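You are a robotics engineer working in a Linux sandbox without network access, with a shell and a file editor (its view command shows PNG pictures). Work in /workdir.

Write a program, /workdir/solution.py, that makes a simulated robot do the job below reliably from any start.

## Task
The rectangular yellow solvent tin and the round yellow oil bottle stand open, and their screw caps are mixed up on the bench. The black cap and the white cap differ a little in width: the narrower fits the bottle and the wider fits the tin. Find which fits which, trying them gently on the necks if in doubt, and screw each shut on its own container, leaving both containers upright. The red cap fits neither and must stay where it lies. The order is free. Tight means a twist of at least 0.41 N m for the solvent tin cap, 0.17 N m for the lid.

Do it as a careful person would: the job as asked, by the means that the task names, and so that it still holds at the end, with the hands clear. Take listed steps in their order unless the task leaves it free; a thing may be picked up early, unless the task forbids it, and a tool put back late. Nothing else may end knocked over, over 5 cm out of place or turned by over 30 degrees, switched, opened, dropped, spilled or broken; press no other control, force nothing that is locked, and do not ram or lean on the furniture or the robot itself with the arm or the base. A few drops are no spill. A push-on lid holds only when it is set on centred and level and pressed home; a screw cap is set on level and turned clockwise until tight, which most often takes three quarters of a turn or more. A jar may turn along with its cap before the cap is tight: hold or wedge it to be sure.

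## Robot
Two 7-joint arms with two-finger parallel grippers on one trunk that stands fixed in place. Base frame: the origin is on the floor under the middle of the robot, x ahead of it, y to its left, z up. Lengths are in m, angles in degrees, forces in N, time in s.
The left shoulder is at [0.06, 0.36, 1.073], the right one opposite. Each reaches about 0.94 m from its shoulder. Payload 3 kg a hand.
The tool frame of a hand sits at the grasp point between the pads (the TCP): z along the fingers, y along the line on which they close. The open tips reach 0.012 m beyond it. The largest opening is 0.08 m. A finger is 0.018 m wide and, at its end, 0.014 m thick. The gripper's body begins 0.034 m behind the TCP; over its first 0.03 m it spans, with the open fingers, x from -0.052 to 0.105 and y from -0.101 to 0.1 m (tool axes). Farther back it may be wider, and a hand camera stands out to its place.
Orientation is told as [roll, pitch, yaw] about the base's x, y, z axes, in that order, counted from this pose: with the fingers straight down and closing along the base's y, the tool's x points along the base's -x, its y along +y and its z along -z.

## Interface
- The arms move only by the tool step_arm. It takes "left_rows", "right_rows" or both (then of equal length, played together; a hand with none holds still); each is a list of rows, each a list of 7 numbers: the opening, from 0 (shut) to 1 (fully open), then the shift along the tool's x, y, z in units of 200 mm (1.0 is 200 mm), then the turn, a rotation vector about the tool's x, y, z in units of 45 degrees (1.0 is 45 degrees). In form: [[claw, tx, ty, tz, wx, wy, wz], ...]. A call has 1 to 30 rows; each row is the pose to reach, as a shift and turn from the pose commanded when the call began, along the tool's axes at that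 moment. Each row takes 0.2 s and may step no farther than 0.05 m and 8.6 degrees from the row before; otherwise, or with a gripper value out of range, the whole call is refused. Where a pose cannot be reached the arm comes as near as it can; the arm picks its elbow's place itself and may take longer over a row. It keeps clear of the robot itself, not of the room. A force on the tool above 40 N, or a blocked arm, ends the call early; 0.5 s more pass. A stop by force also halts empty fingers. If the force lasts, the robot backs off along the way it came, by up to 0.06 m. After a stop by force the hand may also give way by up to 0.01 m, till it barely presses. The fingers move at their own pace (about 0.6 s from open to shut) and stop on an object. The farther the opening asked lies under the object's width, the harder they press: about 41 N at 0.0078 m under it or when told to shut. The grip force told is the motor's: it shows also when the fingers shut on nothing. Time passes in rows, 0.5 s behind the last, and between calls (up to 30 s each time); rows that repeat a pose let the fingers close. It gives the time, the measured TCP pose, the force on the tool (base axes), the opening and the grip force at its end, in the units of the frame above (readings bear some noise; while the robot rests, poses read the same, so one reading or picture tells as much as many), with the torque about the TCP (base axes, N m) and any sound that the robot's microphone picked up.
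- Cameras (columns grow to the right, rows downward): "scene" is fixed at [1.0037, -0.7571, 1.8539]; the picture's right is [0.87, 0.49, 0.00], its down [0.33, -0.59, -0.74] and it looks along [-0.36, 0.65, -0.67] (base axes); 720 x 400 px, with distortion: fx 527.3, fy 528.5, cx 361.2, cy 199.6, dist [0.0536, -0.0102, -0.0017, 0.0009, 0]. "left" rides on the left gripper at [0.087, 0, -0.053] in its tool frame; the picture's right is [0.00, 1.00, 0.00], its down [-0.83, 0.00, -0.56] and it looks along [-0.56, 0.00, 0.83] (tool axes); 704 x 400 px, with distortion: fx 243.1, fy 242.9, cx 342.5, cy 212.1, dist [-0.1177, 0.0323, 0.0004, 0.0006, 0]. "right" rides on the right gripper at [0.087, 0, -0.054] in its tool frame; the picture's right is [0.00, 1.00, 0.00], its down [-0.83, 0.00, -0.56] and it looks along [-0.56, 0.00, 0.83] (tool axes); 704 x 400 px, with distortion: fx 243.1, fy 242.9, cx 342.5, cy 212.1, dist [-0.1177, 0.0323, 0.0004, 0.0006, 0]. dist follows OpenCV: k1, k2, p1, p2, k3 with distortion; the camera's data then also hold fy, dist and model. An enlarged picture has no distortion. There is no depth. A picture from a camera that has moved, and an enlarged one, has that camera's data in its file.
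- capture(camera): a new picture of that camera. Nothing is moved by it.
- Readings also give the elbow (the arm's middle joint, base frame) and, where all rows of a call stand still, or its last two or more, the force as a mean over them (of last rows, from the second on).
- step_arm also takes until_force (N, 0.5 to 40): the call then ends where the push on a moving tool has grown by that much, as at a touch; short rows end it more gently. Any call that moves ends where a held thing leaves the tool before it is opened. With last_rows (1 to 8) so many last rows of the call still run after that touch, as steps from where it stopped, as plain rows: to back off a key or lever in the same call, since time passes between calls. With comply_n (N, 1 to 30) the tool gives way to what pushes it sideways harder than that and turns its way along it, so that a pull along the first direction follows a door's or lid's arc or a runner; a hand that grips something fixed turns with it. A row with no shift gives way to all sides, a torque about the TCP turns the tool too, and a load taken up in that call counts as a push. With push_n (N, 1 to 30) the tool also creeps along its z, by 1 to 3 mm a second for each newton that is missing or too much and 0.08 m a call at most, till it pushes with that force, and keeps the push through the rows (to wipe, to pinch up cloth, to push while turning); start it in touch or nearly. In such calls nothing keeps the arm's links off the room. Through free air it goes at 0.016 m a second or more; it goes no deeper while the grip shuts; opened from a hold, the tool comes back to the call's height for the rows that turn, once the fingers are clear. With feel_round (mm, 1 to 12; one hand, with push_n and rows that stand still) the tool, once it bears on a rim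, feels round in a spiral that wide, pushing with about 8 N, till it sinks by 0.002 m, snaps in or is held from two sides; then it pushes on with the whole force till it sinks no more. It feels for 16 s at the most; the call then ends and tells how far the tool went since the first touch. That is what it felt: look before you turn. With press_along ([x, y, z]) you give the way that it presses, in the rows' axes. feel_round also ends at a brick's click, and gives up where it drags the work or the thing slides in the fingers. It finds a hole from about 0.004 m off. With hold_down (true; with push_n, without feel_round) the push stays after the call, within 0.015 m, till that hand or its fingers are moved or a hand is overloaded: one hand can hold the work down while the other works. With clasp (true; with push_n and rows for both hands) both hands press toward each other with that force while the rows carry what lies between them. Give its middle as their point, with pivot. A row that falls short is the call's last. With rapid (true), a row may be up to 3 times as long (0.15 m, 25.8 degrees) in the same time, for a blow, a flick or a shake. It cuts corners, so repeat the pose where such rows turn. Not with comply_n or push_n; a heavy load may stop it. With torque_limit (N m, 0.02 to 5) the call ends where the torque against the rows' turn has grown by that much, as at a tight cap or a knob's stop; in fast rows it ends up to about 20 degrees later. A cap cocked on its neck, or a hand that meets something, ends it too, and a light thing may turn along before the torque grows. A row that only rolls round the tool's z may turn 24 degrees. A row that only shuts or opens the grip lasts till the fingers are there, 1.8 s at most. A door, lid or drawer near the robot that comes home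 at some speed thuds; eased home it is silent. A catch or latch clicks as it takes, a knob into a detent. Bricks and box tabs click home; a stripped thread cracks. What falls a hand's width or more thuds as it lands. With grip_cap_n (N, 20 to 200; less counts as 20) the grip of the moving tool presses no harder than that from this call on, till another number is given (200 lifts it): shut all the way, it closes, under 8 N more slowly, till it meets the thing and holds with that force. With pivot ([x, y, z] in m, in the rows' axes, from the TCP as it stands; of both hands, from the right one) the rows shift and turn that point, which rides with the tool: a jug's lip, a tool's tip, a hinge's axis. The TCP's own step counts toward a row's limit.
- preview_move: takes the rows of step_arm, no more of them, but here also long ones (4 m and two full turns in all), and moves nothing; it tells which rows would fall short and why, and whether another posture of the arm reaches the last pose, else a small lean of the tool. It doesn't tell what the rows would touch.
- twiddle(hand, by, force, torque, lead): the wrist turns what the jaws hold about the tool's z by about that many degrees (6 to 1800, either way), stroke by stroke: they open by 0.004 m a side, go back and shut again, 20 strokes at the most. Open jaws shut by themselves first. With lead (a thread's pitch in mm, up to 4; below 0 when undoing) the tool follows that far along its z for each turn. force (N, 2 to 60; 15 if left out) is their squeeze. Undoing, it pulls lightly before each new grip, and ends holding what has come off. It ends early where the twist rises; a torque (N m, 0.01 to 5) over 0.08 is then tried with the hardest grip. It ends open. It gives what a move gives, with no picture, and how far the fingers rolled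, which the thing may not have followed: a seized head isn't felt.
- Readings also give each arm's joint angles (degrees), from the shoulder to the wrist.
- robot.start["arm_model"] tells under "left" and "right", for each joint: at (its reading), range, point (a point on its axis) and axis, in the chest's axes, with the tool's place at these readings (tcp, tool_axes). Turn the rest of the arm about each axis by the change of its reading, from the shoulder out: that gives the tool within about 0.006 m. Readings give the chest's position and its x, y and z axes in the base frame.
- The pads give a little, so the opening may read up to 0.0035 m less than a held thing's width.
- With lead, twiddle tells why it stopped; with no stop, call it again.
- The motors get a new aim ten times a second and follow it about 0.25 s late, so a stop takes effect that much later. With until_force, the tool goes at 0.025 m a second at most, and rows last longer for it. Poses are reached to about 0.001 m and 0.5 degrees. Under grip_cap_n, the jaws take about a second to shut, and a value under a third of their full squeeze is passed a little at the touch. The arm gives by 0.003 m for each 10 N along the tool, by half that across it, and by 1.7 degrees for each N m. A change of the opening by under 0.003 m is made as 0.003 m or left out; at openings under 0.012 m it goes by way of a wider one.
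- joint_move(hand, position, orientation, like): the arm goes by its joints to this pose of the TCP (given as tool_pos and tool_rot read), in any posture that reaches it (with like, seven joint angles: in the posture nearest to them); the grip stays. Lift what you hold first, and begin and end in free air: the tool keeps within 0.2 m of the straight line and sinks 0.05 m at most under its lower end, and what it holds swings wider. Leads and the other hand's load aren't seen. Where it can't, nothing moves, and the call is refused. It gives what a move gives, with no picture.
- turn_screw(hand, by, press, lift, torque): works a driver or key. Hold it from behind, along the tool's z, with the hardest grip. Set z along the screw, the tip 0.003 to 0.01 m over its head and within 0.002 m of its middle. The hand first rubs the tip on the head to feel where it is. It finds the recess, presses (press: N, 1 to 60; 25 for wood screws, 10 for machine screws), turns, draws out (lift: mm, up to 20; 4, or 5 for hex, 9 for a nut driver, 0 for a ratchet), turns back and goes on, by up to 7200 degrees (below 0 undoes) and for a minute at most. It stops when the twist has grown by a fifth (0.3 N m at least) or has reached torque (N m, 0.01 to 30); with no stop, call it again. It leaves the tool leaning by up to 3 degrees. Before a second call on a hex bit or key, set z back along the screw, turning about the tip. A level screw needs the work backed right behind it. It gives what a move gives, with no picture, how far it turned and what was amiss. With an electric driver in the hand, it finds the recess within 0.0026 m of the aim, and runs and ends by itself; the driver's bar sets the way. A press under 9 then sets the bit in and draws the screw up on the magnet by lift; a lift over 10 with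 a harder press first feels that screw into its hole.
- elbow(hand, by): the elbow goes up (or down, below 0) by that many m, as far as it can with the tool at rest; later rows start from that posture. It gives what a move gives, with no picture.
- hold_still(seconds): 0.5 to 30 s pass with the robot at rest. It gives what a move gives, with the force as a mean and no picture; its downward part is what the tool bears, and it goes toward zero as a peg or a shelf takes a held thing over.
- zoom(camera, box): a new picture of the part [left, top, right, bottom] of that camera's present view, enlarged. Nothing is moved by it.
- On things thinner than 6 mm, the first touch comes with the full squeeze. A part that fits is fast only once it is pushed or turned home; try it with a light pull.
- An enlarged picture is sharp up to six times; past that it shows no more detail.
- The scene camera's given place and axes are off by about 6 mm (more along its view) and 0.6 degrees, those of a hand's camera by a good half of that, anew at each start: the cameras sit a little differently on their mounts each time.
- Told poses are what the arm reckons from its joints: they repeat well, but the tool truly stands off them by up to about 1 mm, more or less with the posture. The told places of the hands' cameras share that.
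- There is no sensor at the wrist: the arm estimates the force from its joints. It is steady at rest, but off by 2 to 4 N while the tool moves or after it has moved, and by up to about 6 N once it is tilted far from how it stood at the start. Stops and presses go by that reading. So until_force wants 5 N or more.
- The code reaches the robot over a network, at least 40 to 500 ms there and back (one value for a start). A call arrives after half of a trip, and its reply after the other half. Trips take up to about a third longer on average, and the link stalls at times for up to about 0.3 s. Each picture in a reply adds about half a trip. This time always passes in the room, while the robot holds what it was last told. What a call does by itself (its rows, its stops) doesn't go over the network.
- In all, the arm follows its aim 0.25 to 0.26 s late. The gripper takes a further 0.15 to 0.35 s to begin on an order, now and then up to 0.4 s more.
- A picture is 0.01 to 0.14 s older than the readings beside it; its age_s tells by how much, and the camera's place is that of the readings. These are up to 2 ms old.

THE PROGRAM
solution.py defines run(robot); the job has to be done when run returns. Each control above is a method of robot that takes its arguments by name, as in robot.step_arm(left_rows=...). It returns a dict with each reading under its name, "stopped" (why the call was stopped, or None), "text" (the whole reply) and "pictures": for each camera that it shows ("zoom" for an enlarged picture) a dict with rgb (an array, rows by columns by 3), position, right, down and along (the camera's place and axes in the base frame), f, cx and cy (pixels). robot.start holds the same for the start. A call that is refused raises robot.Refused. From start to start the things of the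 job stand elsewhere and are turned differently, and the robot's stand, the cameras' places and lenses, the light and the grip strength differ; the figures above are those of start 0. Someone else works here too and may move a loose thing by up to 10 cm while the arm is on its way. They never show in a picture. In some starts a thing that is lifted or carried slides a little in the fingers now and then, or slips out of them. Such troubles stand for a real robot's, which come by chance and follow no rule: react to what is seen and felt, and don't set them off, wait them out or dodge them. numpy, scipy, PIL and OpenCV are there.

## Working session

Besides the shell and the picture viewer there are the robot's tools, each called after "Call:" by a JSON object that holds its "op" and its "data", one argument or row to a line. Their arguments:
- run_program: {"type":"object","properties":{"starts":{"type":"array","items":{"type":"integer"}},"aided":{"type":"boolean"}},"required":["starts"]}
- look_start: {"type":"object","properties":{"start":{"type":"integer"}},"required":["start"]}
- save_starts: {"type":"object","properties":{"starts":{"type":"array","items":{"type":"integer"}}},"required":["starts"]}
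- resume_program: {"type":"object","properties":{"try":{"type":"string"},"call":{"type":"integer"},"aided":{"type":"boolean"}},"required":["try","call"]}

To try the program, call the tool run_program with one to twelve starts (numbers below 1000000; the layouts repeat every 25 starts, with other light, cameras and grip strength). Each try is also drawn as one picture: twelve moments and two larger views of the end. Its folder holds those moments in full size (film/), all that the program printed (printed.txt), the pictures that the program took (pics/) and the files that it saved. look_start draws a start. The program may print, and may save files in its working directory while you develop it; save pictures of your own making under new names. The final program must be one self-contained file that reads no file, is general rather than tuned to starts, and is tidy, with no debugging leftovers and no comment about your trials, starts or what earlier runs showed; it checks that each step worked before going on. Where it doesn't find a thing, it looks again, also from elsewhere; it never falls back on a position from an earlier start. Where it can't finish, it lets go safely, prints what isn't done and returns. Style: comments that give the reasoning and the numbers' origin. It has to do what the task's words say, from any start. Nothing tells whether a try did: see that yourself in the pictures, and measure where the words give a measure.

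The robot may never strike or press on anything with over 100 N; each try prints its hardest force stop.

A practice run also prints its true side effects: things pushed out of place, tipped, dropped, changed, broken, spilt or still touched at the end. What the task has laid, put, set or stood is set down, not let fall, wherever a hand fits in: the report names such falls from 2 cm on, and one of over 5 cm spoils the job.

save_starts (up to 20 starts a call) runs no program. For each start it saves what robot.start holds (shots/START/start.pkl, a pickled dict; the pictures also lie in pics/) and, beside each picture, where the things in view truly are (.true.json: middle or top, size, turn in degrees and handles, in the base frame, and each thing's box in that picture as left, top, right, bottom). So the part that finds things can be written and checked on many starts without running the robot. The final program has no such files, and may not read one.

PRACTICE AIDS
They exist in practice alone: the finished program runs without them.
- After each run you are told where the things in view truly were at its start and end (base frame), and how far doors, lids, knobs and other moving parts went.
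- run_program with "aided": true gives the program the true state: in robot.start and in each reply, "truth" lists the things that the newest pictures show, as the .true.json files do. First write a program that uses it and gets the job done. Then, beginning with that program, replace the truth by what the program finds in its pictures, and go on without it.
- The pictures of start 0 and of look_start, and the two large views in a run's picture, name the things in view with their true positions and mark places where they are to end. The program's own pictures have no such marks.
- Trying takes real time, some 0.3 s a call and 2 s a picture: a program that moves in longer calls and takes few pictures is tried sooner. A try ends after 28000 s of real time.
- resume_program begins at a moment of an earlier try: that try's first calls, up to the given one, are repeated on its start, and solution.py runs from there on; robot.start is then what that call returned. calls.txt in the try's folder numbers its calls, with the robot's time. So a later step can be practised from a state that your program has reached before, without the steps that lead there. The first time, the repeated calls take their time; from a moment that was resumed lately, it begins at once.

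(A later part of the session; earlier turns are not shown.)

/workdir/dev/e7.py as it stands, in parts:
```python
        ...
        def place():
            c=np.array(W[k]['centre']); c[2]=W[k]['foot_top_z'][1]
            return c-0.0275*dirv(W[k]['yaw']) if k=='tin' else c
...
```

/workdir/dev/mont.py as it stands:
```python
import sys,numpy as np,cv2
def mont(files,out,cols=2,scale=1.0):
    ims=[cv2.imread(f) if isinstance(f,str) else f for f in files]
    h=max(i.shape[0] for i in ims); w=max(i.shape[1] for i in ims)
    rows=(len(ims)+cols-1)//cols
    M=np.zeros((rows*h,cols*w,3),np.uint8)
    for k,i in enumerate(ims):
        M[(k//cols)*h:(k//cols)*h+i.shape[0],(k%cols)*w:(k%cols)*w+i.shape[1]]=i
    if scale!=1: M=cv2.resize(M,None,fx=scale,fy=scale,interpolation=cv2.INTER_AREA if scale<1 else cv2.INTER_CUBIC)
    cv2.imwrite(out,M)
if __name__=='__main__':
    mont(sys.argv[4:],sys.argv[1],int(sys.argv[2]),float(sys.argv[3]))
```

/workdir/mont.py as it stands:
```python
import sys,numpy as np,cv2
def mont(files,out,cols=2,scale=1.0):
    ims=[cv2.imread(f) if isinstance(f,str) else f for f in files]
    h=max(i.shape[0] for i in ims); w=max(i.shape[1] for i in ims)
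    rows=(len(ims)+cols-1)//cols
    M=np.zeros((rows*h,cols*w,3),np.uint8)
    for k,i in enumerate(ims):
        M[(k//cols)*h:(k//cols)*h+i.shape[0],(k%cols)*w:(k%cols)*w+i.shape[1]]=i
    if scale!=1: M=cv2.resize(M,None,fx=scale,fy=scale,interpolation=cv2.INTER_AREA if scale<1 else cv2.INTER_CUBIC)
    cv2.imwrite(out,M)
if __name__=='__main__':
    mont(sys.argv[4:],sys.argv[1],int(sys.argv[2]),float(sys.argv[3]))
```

View /workdir/v/a.png

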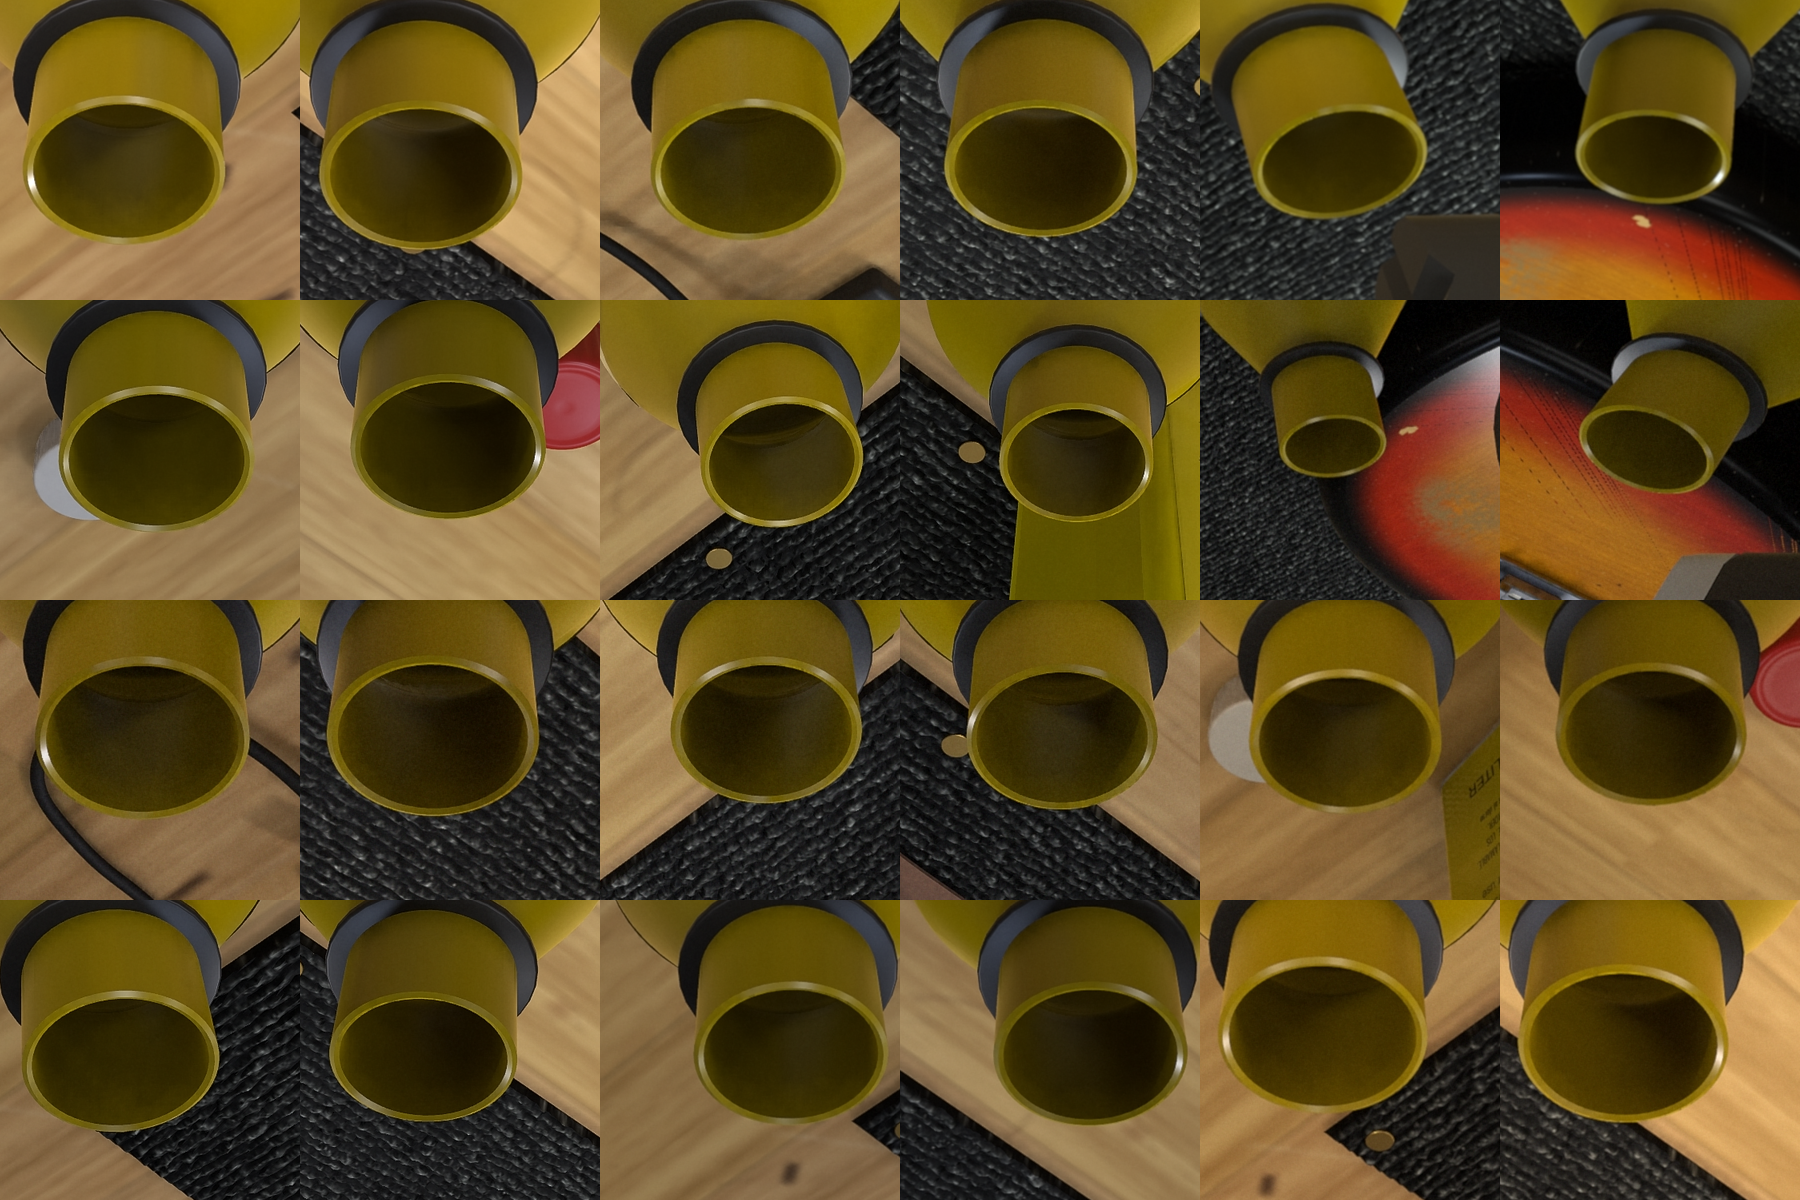

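```bash
mkdir -p /workdir/src; cd /workdir; cat > src/a_head.py <<'E'
"""Screw the right cap on the solvent tin and on the oil bottle.

A container turns along with its cap long before the cap is tight, so one hand
holds it from the side while the other, pointing down, sets the cap on and
turns it. Both hands reach only the middle of the bench in these postures, so
a planner first works out which container has to be shifted where. Everything
is located with the hand cameras, and looked at again just before it is touched.

Lengths are in m, angles in degrees, forces in N, torques in N m.
"""
from collections import namedtuple
from functools import lru_cache
from itertools import product

import cv2
import numpy as np
from scipy import ndimage
from scipy.optimize import least_squares
from scipy.spatial.transform import Rotation

# ------------------------------------------------------------------ the things
# Measured sizes. Heights are above the floor.
BENCH = 0.86
TIN_HALF = (0.0555, 0.0305)
TIN_PLATE = 1.029               # the grey top of the tin
TIN_NECK_OFFSET = 0.0275        # from the tin's middle, along its long side
BOTTLE_RADIUS = 0.031
JAR_RADIUS, JAR_TOP = 0.030, 0.93
CAP_RADIUS = {'white': 0.0165, 'black': 0.015, 'red': 0.0175}
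CAP_HEIGHT = {'white': 0.014, 'black': 0.016, 'red': 0.022}
RIM = {'tin': 1.043, 'bottle': 1.008}           # height of the neck's rim
MOUTH = {'tin': 0.0118, 'bottle': 0.0105}       # radius of the opening
CONTAINERS = ('tin', 'bottle')

# A thing's place. The tin's yaw points from its middle to its neck.
Thing = namedtuple('Thing', 'name x y yaw', defaults=(0.0,))


class Trouble(Exception):
    """A step did not work out; the hands withdraw and the job is planned anew."""


def heading(angle):
    """Level unit vector(s) at this angle from the base's x."""
    a = np.radians(angle)
    return np.stack([np.cos(a), np.sin(a), 0 * a], -1)


def wrap(angle, period=360.0):
    return (angle + period / 2) % period - period / 2


def axis_of(thing, z=0.0):
    """The point at height z on the axis of a cap or of a container's neck."""
    offset = TIN_NECK_OFFSET if thing.name == 'tin' else 0.0
    return np.array([thing.x, thing.y, z]) + offset * heading(thing.yaw)


def box_distance(dx, dy, yaw, half):
    """Signed distance of points (dx, dy) from a turned rectangle at the origin."""
    c, s = np.cos(np.radians(yaw)), np.sin(np.radians(yaw))
    a, b = np.abs(dx * c + dy * s) - half[0], np.abs(dy * c - dx * s) - half[1]
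    return np.hypot(np.maximum(a, 0), np.maximum(b, 0)) + np.minimum(np.maximum(a, b), 0)


E
cat > src/b_vision.py <<'E'
# ---------------------------------------------------------------------- seeing
CELL = 0.0025
GRID_X, GRID_Y = np.meshgrid(np.arange(0.42, 1.0, CELL), np.arange(-0.65, 0.65, CELL), indexing='ij')
STRIP = (GRID_X > 0.66) & (GRID_X < 0.78) & (np.abs(GRID_Y) < 0.45)     # mostly bare wood


def ramp(value, zero, one):
    return np.clip((value - zero) / (one - zero), 0, 1)


def kernel_offsets(reach):
    n = int(np.ceil(reach / CELL))
    return np.mgrid[-n:n + 1, -n:n + 1] * CELL


def mean_over(image, kernel):
    kernel = kernel.astype(np.float32)
    return cv2.filter2D(image, -1, kernel / kernel.sum(), borderType=cv2.BORDER_CONSTANT)


def ring_mean(image, inner, outer):
    """For every cell of a plan, the mean over a ring (inner 0: a disc) around it."""
    r = np.hypot(*kernel_offsets(outer))
    return mean_over(image, (r >= inner) & (r <= outer))


class Picture:
    """A picture with the geometry of its camera."""

    def __init__(self, data):
        self.rgb = data['rgb'].astype(np.float32)
        self.origin = np.array(data['position'])
        self.axes = np.array([data['right'], data['down'], data['along']])
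        self.focal = np.array([data['f'], data.get('fy', data['f'])])
        self.centre = np.array([data['cx'], data['cy']])
        self.dist = data.get('dist', np.zeros(5))

    def pixels(self, points):
        q = (np.asarray(points) - self.origin) @ self.axes.T
        depth = np.maximum(q[..., 2], 1e-3)
        x, y = q[..., 0] / depth, q[..., 1] / depth
        k1, k2, p1, p2 = self.dist[:4]
        r2 = x * x + y * y
        gain = 1 + k1 * r2 + k2 * r2 * r2
        return np.stack([x * gain + 2 * p1 * x * y + p2 * (r2 + 2 * x * x),
                         y * gain + 2 * p2 * x * y + p1 * (r2 + 2 * y * y)], -1) * self.focal + self.centre

    def sample(self, image, points):
        """Values of an image of this picture at a 2-D array of points; 0 outside."""
        where = np.clip(self.pixels(points), -9, 9999).astype(np.float32)
        return cv2.remap(image, where, None, cv2.INTER_LINEAR)


class View(Picture):
    """A whole hand picture, sorted by colour and laid out as plans of the bench.

    Colours are log ratios against the bench's wood, which cancels the light and
    the camera's cast. Against wood, blue/green is about +0.4 for anything grey,
    +0.2 for the floor and below -0.7 for the yellow containers; red/green is
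    about -0.2 for grey and +1 for the red cap.
    """
    FINGER_ROW = 280        # the camera's own fingers fill the rows from here on

    def __init__(self, data, wood=None):
        super().__init__(data)
        log = np.log(cv2.GaussianBlur(self.rgb, (0, 0), 0.6) + 4)
        tone = np.dstack([log[..., 0] - log[..., 1], log[..., 2] - log[..., 1], log[..., 1]])
        seen = np.ones(tone.shape[:2], np.float32)
        seen[self.FINGER_ROW:] = 0
        self.layers = {'seen': seen}
        self.plans = {}
        strip = self.sample(tone, self.cells(BENCH))[STRIP & (self.plan('seen', BENCH) > 0.99)]
        self.wood = np.median(strip[:, :2], 0) if wood is None else wood
        red, blue = tone[..., 0] - self.wood[0], tone[..., 1] - self.wood[1]
        woody = ramp(np.abs(red), 0.14, 0.08) * ramp(blue, 0.14, 0.08) * ramp(blue, -0.35, -0.2)
        light = tone[..., 2] - np.median(tone[..., 2][woody > 0.5])
        grey = ramp(blue, 0.16, 0.28) * ramp(red, -0.04, -0.11)
        self.layers.update(
            light=light,
            wood=woody * ramp(light, -0.8, -0.6),
            yellow=ramp(blue, -0.3, -0.5) * ramp(red, 0.25, 0.12),
            metal=grey * ramp(light, -1.0, -0.7),
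            white=grey * ramp(light, -0.4, -0.15),
            black=ramp(blue, 0.0, 0.15) * ramp(red, 0.15, 0.05) * ramp(light, -0.3, -0.55),
            red=ramp(red, 0.3, 0.6) * ramp(blue, -0.2, 0.0))

    @staticmethod
    def cells(z):
        return np.dstack([GRID_X, GRID_Y, np.full_like(GRID_X, z)])

    def plan(self, layer, z):
        """A layer seen from straight above, true to scale for whatever is at height z."""
        if (layer, z) not in self.plans:
            image = (self.layers[layer] * self.layers['seen']).astype(np.float32)
            self.plans[layer, z] = self.sample(image, self.cells(z))
        return self.plans[layer, z]


def peak(scores):
    """(x, y, height) of the best cell of several views' score plans.

    The two best views count, since one thing may hide another in the rest.
    """
    score = np.sort(scores, 0)[-2:].mean(0)
    i, j = np.unravel_index(np.argmax(score), score.shape)
    near = (np.hypot(GRID_X - GRID_X[i, j], GRID_Y - GRID_Y[i, j]) < 0.012) & (score >= score[i, j] - 0.04)
    return float(GRID_X[near].mean()), float(GRID_Y[near].mean()), float(score[i, j])


def find_cap(views, colour):
    """A disc of the cap's colour and size, with none of that colour but wood round it."""
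    r, z = CAP_RADIUS[colour], BENCH + CAP_HEIGHT[colour]
    scores = []
    for view in views:
        own = view.plan(colour, z)
        disc = ring_mean(own, 0, r - 0.001) - 1.5 * ring_mean(own, r + 0.005, r + 0.012)
        scores.append(disc * ramp(ring_mean(view.plan('wood', z), r + 0.005, r + 0.015), -0.5, 0.4))
    x, y, score = peak(scores)
    return Thing(colour, x, y), score


def find_tin(views):
    """A grey rectangle of the tin's size at the tin's height, standing on yellow walls."""
    dx, dy = kernel_offsets(0.08)
    tops = [view.plan('metal', TIN_PLATE) for view in views]
    walls = [ramp(ring_mean(view.plan('yellow', BENCH + 0.02), 0, 0.04), -0.1, 0.3) for view in views]

    def match(yaw):
        edge = box_distance(dx, dy, yaw, TIN_HALF)
        plate = (edge < 0) & (np.hypot(np.abs(dx * np.cos(np.radians(yaw)) + dy * np.sin(np.radians(yaw))) - TIN_NECK_OFFSET,
                                       dy * np.cos(np.radians(yaw)) - dx * np.sin(np.radians(yaw))) > 0.015)
        kernel = (plate / plate.sum() - ((edge > 0) & (edge < 0.01)) / ((edge > 0) & (edge < 0.01)).sum()).astype(np.float32)
        x, y, score = peak([cv2.filter2D(top, -1, kernel, borderType=cv2.BORDER_CONSTANT) * wall for top, wall in zip(tops, walls)])
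        return score, x, y, yaw

    score, x, y, yaw = max(match(yaw) for yaw in range(0, 180, 12))
    score, x, y, yaw = max(match(yaw + turn) for turn in range(-6, 7, 2))
    ends = [Thing('tin', x, y, float(wrap(yaw + turn))) for turn in (0, 180)]

    def mouth(tin):
        spot = axis_of(tin, RIM['tin'])
        near = np.hypot(GRID_X - spot[0], GRID_Y - spot[1]) < MOUTH['tin']
        return sum((view.plan('seen', RIM['tin']) - view.plan('metal', RIM['tin']))[near].mean() for view in views)

    return max(ends, key=mouth), score


def find_bottle(views, tin):
    scores = []
    for view in views:
        yellow = view.layers['yellow'].copy()
        if tin:
            corners = [np.array([tin.x, tin.y, z]) + a * (TIN_HALF[0] + 0.003) * heading(tin.yaw) + b * (TIN_HALF[1] + 0.003) * heading(tin.yaw + 90)
                       for a, b, z in product((-1, 1), (-1, 1), (BENCH, TIN_PLATE))]
            outline = cv2.convexHull(np.clip(view.pixels(corners), -9999, 9999).astype(np.int32))
            cv2.fillConvexPoly(yellow, outline, 0.0)
        view.layers['bottle'] = yellow
        shoulder = view.plan('bottle', 0.96)
        scores.append(0.6 * ring_mean(shoulder, 0, 0.029) + 0.2 * ring_mean(view.plan('bottle', RIM['bottle']), 0, 0.011)
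                      + 0.2 * ring_mean(view.plan('bottle', BENCH + 0.005), 0, 0.029) - 0.3 * ring_mean(shoulder, 0.034, 0.044))
    x, y, score = peak(scores)
    return Thing('bottle', x, y), score


E
cat > dev/tv.py <<'E'
import pickle,glob,time,sys
exec(open('src/a_head.py').read()+open('src/b_vision.py').read())
def err(t,W):
    w=W[t.name]; e=np.array([t.x,t.y])-w['centre'][:2]
    return '%5.1f%5.1f'%tuple(e*1000)+(' %4.0f'%wrap(t.yaw-w['yaw']-180) if t.name=='tin' else '')
def alls(views,W):
    tin,s=find_tin(views); R=[(tin,s),find_bottle(views,tin if s>0.4 else None)]+[find_cap(views,c) for c in('white','black','red')]
    return ' | '.join('%s %.2f %s'%(t.name[:3],s,err(t,W) if np.hypot(*(np.array([t.x,t.y])-W[t.name]['centre'][:2]))<0.05 else '   FAR    ') for t,s in R)
for f in sorted(glob.glob('runs/010*/log.pkl')):
    L=pickle.load(open(f,'rb')); W=L[5]['truth']; t0=time.time()
    V=[View(e['pic']) for e in L[2:6]]
    print(f[14:17],alls(V,W),'%.1f'%(time.time()-t0))
    if len(sys.argv)>1:
        wood={e['hand']:v.wood for e,v in zip(L[2:6],V)}
        for e in L[6:]:
            if e['tag'].startswith('hover'): print('   ',e['tag'][6:9],alls([View(e['pic'],wood[e['hand']])],W))
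E
python3 dev/tv.py 1
```

```text
100 tin 0.82   8.0 -1.5    1 | bot 0.84   2.7 -4.2 | whi 0.99   1.4 -3.8 | bla 0.99   3.3 -0.3 | red 0.93   0.4 -2.7 1.2
    whi tin 0.76   3.8  3.2    1 | bot 0.80   3.0 -7.5 | whi 1.00   1.3 -5.8 | bla 0.85   0.8 -7.8 | red 0.97   0.0 -7.0
    bla tin 0.40  11.6-10.5    3 | bot 0.03    FAR     | whi 0.80  -2.9 -1.6 | bla 0.99   1.3 -0.8 | red 0.96   0.0  3.0
    tin tin 0.59 -16.9  4.7    1 | bot 0.83   0.8 -2.2 | whi 0.99   1.3 -0.8 | bla 0.97   1.3 -3.3 | red 0.96   1.3 -2.0
    bot tin 0.70   8.3  7.4    1 | bot 0.84   3.4 -4.6 | whi 1.00   1.3 -3.3 | bla 0.63    FAR     | red 0.86   0.0 -8.3
101 tin 0.73  -0.7 -8.6   -1 | bot 0.86  -0.7 -3.7 | whi 0.99  -0.6 -4.1 | bla 0.85  -2.5 -1.3 | red 0.93  -1.2 -5.0 1.0
    whi tin 0.05    FAR     | bot 0.87   0.8 -3.0 | whi 1.00   1.5 -2.0 | bla 0.50    FAR     | red 0.97   0.0 -3.8
    bla tin 0.77  -1.2 -9.0   -1 | bot 0.50    FAR     | whi 0.98  -1.2 -8.8 | bla 1.00  -1.7 -1.7 | red 0.05    FAR    
    tin tin 0.76   1.9 -3.1   -1 | bot 0.71   6.7-22.3 | whi 0.98  -1.2 -6.3 | bla 1.00  -1.7 -1.7 | red 0.00    FAR    
    bot tin 0.11    FAR     | bot 0.87   1.0 -2.3 | whi 1.00   1.3 -1.3 | bla 0.60    FAR     | red 0.85   3.8 -6.3
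102 tin 0.88   0.8 -5.8    1 | bot 0.82   0.0 -1.5 | whi 0.99  -1.2 -2.3 | bla 0.95  -3.7 -7.3 | red 0.95  -3.3 -5.2 1.0
    whi tin 0.51  44.4 12.8  -57 | bot 0.77   1.4 -0.2 | whi 1.00   1.3 -2.3 | bla 0.55    FAR     | red 0.97  -0.8 -5.2
    bla tin 0.86   2.5 -8.8   -1 | bot 0.52   5.8 -2.8 | whi 0.98  -1.2 -2.3 | bla 1.00  -2.5 -4.8 | red 0.69  -6.2 -3.5
    tin tin 0.89   0.8 -5.8    1 | bot 0.85   0.2 -4.6 | whi 0.99  -1.2 -3.5 | bla 1.00  -1.7 -6.8 | red 0.79  -3.7 -4.8
    bot tin 0.10    FAR     | bot 0.77   3.5 -1.3 | whi 1.00   1.3 -2.3 | bla 0.66    FAR     | red 0.93   0.8 -5.2
103 tin 0.83   4.5  2.5    0 | bot 0.81  -3.7  0.1 | whi 0.98  -1.0 -1.5 | bla 0.96  -2.5 -2.3 | red 0.95  -3.3 -1.8 1.0
    whi tin 0.38   4.9-34.0  -32 | bot 0.80    FAR     | whi 0.99   1.3 -1.0 | bla 0.94   0.0 -4.8 | red 0.95   0.0 -6.0
    bla tin 0.56   2.8 -8.0   -2 | bot 0.52    FAR     | whi 0.97  -1.2 -7.3 | bla 1.00  -2.5 -1.0 | red 0.96  -3.3 -0.2
    tin tin 0.67   5.2 -4.1   -2 | bot 0.16    FAR     | whi 0.73   0.0 -1.0 | bla 1.00  -3.1 -1.0 | red 0.96  -3.7  0.2
    bot tin 0.10    FAR     | bot 0.87  -0.1  1.1 | whi 0.99   0.8  0.7 | bla 0.95  -1.2 -4.8 | red 0.95  -1.2 -2.3
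104 tin 0.87   0.0  1.7    0 | bot 0.76  -1.3  4.7 | whi 0.99   0.0  6.0 | bla 0.97  -1.2  6.0 | red 0.94  -1.2  4.7 1.0
    whi tin 0.31 -31.3 21.1   -2 | bot 0.78    FAR     | whi 1.00   0.8  4.3 | bla 0.91  -2.5  9.7 | red 0.95  -1.2  4.7
    bla tin 0.40  -1.4  0.5    0 | bot 0.83  -0.5  6.7 | whi 0.98  -0.6 11.0 | bla 1.00  -0.8  0.2 | red 0.97   0.0  8.5
    tin tin 0.94   0.0  0.5    0 | bot 0.73   0.2  5.9 | whi 0.98   1.3  7.2 | bla 0.98   1.3 -2.8 | red 0.96   2.5  4.7
    bot tin 0.63   2.3 14.1    0 | bot 0.79   2.7  4.4 | whi 1.00   0.8  2.7 | bla 0.96  -1.2  4.7 | red 0.97  -1.2  3.5
105 tin 0.83   3.0 -3.0    0 | bot 0.86  -4.2 -4.2 | whi 0.99  -2.9 -6.4 | bla 0.94  -5.0 -7.3 | red 0.91  -4.0 -5.5 1.0
    whi tin 0.75   2.8 -0.0    0 | bot 0.84  -4.5 -3.9 | whi 1.00  -0.8 -1.8 | bla 0.89  -1.2-14.8 | red 0.93  -1.5 -8.0
    bla tin 0.71   3.0-10.5    4 | bot 0.34    FAR     | whi 0.94  -3.3 -6.8 | bla 1.00  -3.7 -4.8 | red 0.95  -3.7 -2.3
    tin tin 0.80   5.0 -2.0    2 | bot 0.87  -2.0 -3.0 | whi 1.00  -2.5 -6.0 | bla 0.99  -3.7 -4.8 | red 0.95  -3.7 -3.5
    bot tin 0.76   5.0  0.5    2 | bot 0.87  -3.2 -3.0 | whi 1.00  -2.5 -6.0 | bla 0.97  -3.7 -4.8 | red 0.95  -3.7 -3.5
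106 tin 0.62   7.5-15.1   -1 | bot 0.80  -4.7 -2.3 | whi 0.99  -4.2 -3.2 | bla 0.98   0.0 -4.0 | red 0.94  -3.9 -3.6 1.0
    whi tin 0.59  -4.0 14.5    5 | bot 0.81  -2.7 -4.0 | whi 1.00  -5.0 -1.5 | bla 0.86  -6.2  1.0 | red 0.95  -6.2 -2.8
    bla tin 0.57   5.2-18.0   -1 | bot 0.36    FAR     | whi 0.96   0.0-11.5 | bla 1.00   0.6 -4.0 | red 0.94  -1.2 -5.3
    tin tin 0.72   8.5 -3.0   -1 | bot 0.90   4.7-14.8 | whi 1.00   1.3 -6.5 | bla 0.99   1.3 -2.8 | red 0.95   1.3 -2.8
    bot tin 0.19    FAR     | bot 0.82  -2.5 -2.7 | whi 1.00  -6.2 -1.5 | bla 0.57    FAR     | red 0.30   5.8 -8.1
108 tin 0.79   3.5 -1.0   -2 | bot 0.84  -1.5  2.7 | whi 0.98  -1.8  1.5 | bla 0.90   0.0 -3.5 | red 0.91  -1.1 -0.3 1.0
    whi tin 0.45    FAR     | bot 0.39    FAR     | whi 1.00  -1.9  4.0 | bla 0.91  -3.7 -9.8 | red 0.96  -3.1 -3.5
    bla tin 0.77   1.0  1.5    0 | bot 0.86  -2.2  5.4 | whi 0.96  -1.2  2.7 | bla 0.99   1.3  0.2 | red 0.95  -0.8  5.7
    tin tin 0.73   1.8  0.5   -2 | bot 0.69   0.7 -0.7 | whi 0.37    FAR     | bla 0.98   0.8  3.2 | red 0.88  -0.6  9.0
    bot tin 0.21    FAR     | bot 0.81   1.3  1.5 | whi 0.99   1.3  2.7 | bla 0.98   3.8 -7.3 | red 0.93   2.5  0.2
109 tin 0.81   3.8 -2.8    2 | bot 0.85   1.2 -2.9 | whi 0.99  -1.5 -1.5 | bla 0.98  -2.5 -3.5 | red 0.95  -2.5 -2.3 1.0
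    whi tin 0.65   0.5  1.0   -2 | bot 0.71   1.7  1.3 | whi 1.00  -1.2  0.2 | bla 0.90  -1.2 -7.3 | red 0.80   0.8 -2.7
    bla tin 0.32  12.2 29.0   38 | bot 0.77    FAR     | whi 0.97  -0.8 -4.3 | bla 0.99  -1.2 -2.3 | red 0.96  -0.8 -1.8
    tin tin 0.87   3.8 -0.7    2 | bot 0.63   8.4  1.7 | whi 1.00   0.0  0.9 | bla 0.97  -0.8 -5.2 | red 0.96   0.0 -3.5
    bot tin 0.05    FAR     | bot 0.78   2.0 -0.8 | whi 1.00  -2.5  1.5 | bla 0.99  -2.5 -6.0 | red 0.96  -3.7 -3.5
110 tin 0.84   3.0 -5.8    1 | bot 0.86  -0.2 -2.7 | whi 0.99  -1.1 -4.1 | bla 0.93   0.3 -3.3 | red 0.96  -1.7 -3.8 1.0
    whi tin 0.23  20.3-19.7  -89 | bot 0.83  -1.2 -3.3 | whi 1.00  -1.7 -3.8 | bla 0.51    FAR     | red 0.96  -1.7 -3.8
    bla tin 0.76   5.5 -8.3    1 | bot 0.66   5.4-11.1 | whi 0.92   1.0 -4.5 | bla 0.99   0.8 -1.3 | red 0.00    FAR    
    tin tin 0.23   4.6 -1.2    1 | bot 0.88   2.8 -3.7 | whi 0.99   0.8 -3.8 | bla 0.80   1.0 -0.5 | red 0.96   0.8 -1.3
    bot tin 0.08  12.0-25.8   77 | bot 0.84  -0.7 -3.0 | whi 0.99  -1.7 -3.8 | bla 0.51    FAR     | red 0.98  -1.7 -3.8
111 tin 0.79   2.5  5.5    0 | bot 0.76  -2.2 -0.1 | whi 0.98  -1.2  3.2 | bla 0.96  -6.2 -1.8 | red 0.91  -1.2  0.7 1.1
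    whi tin 0.21  47.5 -3.3  -18 | bot 0.72   2.6  4.6 | whi 1.00   0.8  3.7 | bla 0.53    FAR     | red 0.95   1.0 -0.0
    bla tin 0.77  -4.2 -9.3    2 | bot 0.53    FAR     | whi 0.35 -16.1 -7.2 | bla 1.00  -6.2  0.7 | red 0.02    FAR    
    tin tin 0.23   4.1  5.2    2 | bot 0.83   0.5  8.7 | whi 0.85  -3.3  6.2 | bla 1.00   0.0  3.2 | red 0.97  -1.2  7.0
    bot tin 0.66   8.3  9.0    0 | bot 0.82   3.0  5.0 | whi 0.99   0.8  5.3 | bla 0.63    FAR     | red 0.96   0.8  1.2
113 tin 0.80   5.3 -1.7    1 | bot 0.83  -3.0  0.1 | whi 0.99  -2.8 -2.5 | bla 0.95  -2.9 -3.5 | red 0.93  -7.0 -5.5 1.0
    whi tin 0.11    FAR     | bot 0.76  -5.9 -2.2 | whi 1.00  -6.2 -4.8 | bla 0.94  -6.2 -2.3 | red 0.97  -7.5 -6.0
    bla tin 0.52 -19.2  6.2 -109 | bot 0.77  -3.7 15.3 | whi 0.98   1.3 -2.3 | bla 0.98   1.3 -2.3 | red 0.95   0.8  2.3
    tin tin 0.80   7.0 -1.3    1 | bot 0.65    FAR     | whi 0.72  -1.2  0.2 | bla 0.99   2.5 -2.3 | red 0.98   1.9  1.5
    bot tin 0.54  -1.7  7.5  179 | bot 0.86  -5.1 -3.1 | whi 1.00  -7.5 -6.0 | bla 0.96  -6.2 -2.3 | red 0.99  -7.5 -4.8
```

```bash
cd /workdir; cat > dev/tv2.py <<'E'
import pickle,glob,time,sys
exec(open('src/a_head.py').read()+open('src/b_vision.py').read())
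sys.path.insert(0,'.'); from mont import mont
ims=[]
for s,tag in((110,'hover tin'),(111,'hover tin'),(100,'hover tin'),(106,'hover tin'),(103,'hover white')):
    L=pickle.load(open(f'runs/010_start{s}/log.pkl','rb'))
    V=[View(e['pic']) for e in L[2:6]]; wood={e['hand']:v.wood for e,v in zip(L[2:6],V)}
    e=[e for e in L if e['tag']==tag][0]; v=View(e['pic'],wood[e['hand']])
    ims+=[e['pic']['rgb'][...,::-1],(np.dstack([v.layers['metal'],v.layers['yellow'],v.layers['wood']])*255).astype(np.uint8)]
mont(ims,'v/a.png',2,0.8)
E
python3 dev/tv2.py
```

```text
(no output)
```

View /workdir/v/a.png

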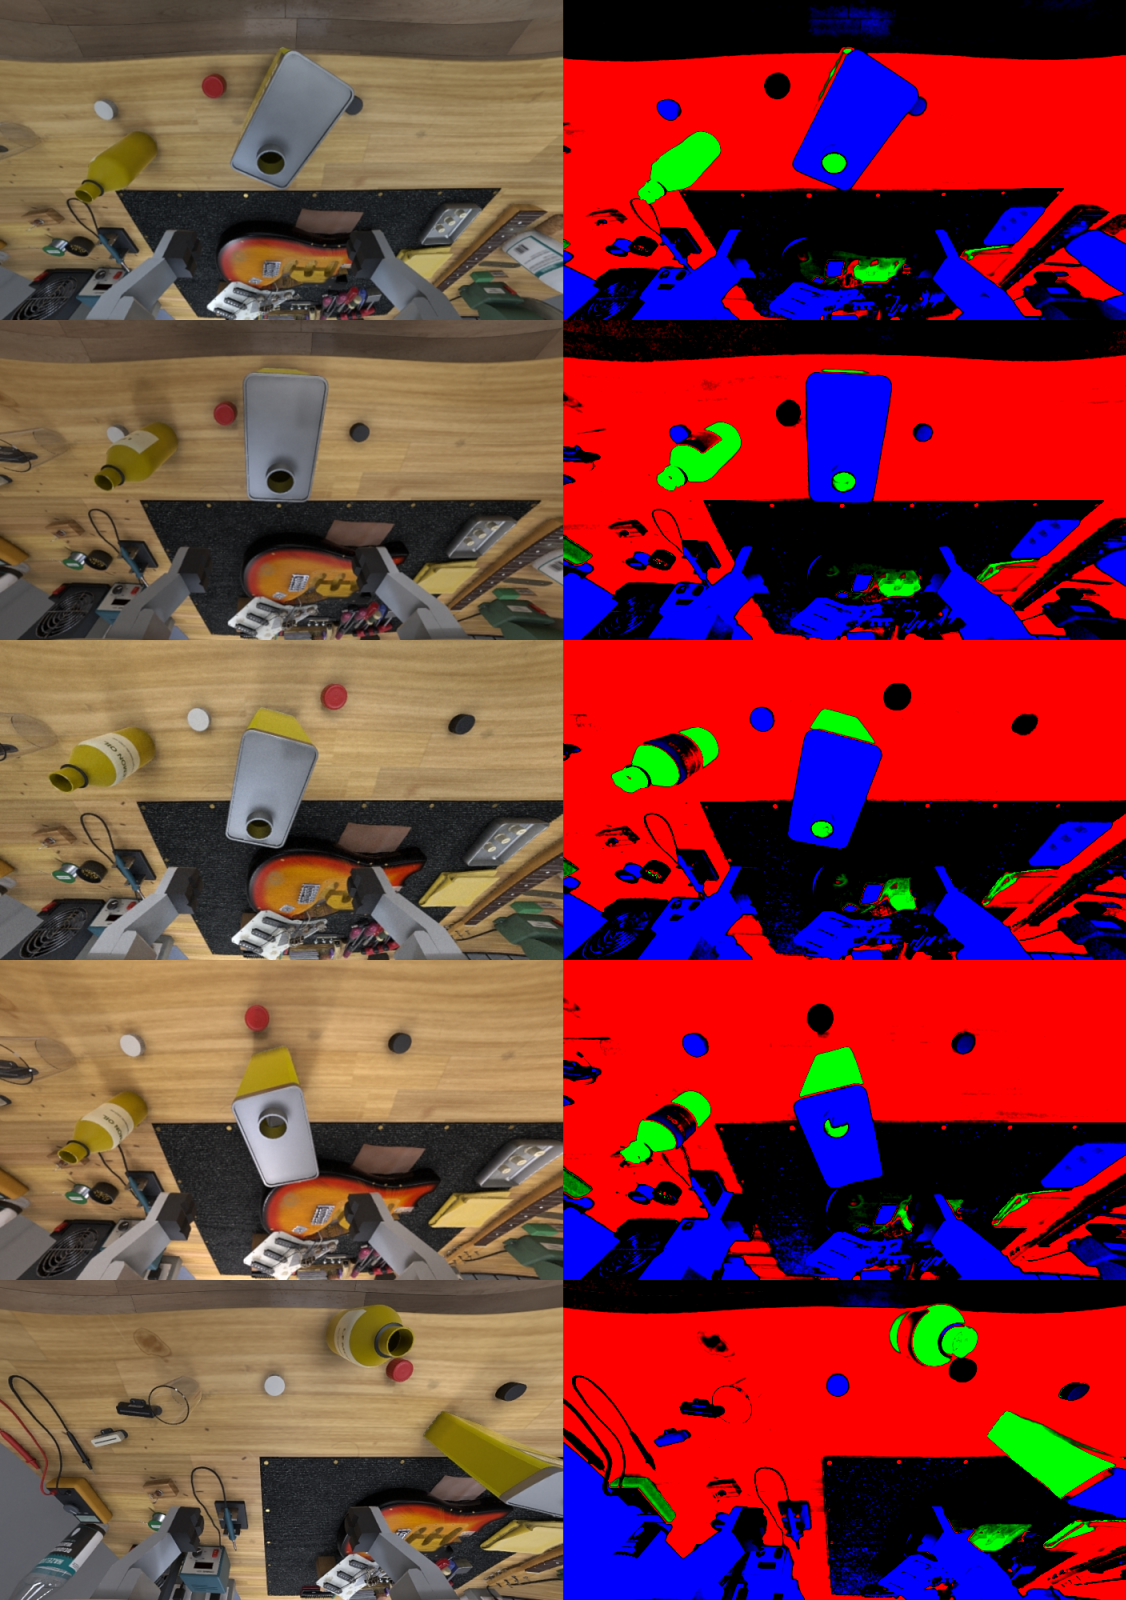

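```bash
cd /workdir; ls runs/009_start12/pics runs/009_start7/pics | head -70; python3 mont.py v/a.png 2 1 $(ls runs/009_start12/pics/*zoom*.png | tail -1) $(ls runs/009_start7/pics/*zoom*.png | tail -1) $(ls runs/008_start12/pics/*zoom*.png | tail -1) $(ls runs/008_start7/pics/*zoom*.png | tail -1)
```

```text
runs/009_start12/pics:
000_left.json
000_left.png
000_right.json
000_right.png
000_scene.json
000_scene.png
008_left.json
008_left.png
016_left.json
016_left.png
036_right.json
036_right.png
039_scene.json
039_scene.png
040_zoom.json
040_zoom.png
041_right.json
041_right.png
042_zoom.json
042_zoom.png
049_right.json
049_right.png
059_right.json
059_right.png
070_right.json
070_right.png
088_right.json
088_right.png
106_right.json
106_right.png
123_right.json
123_right.png
141_right.json
141_right.png
168_right.json
168_right.png

runs/009_start7/pics:
000_left.json
000_left.png
000_right.json
000_right.png
000_scene.json
000_scene.png
020_left.json
020_left.png
023_scene.json
023_scene.png
024_zoom.json
024_zoom.png
025_left.json
025_left.png
026_zoom.json
026_zoom.png
032_left.json
032_left.png
042_left.json
042_left.png
053_left.json
053_left.png
071_left.json
071_left.png
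089_left.json
089_left.png
107_left.json
107_left.png
124_left.json
124_left.png
152_left.json
```

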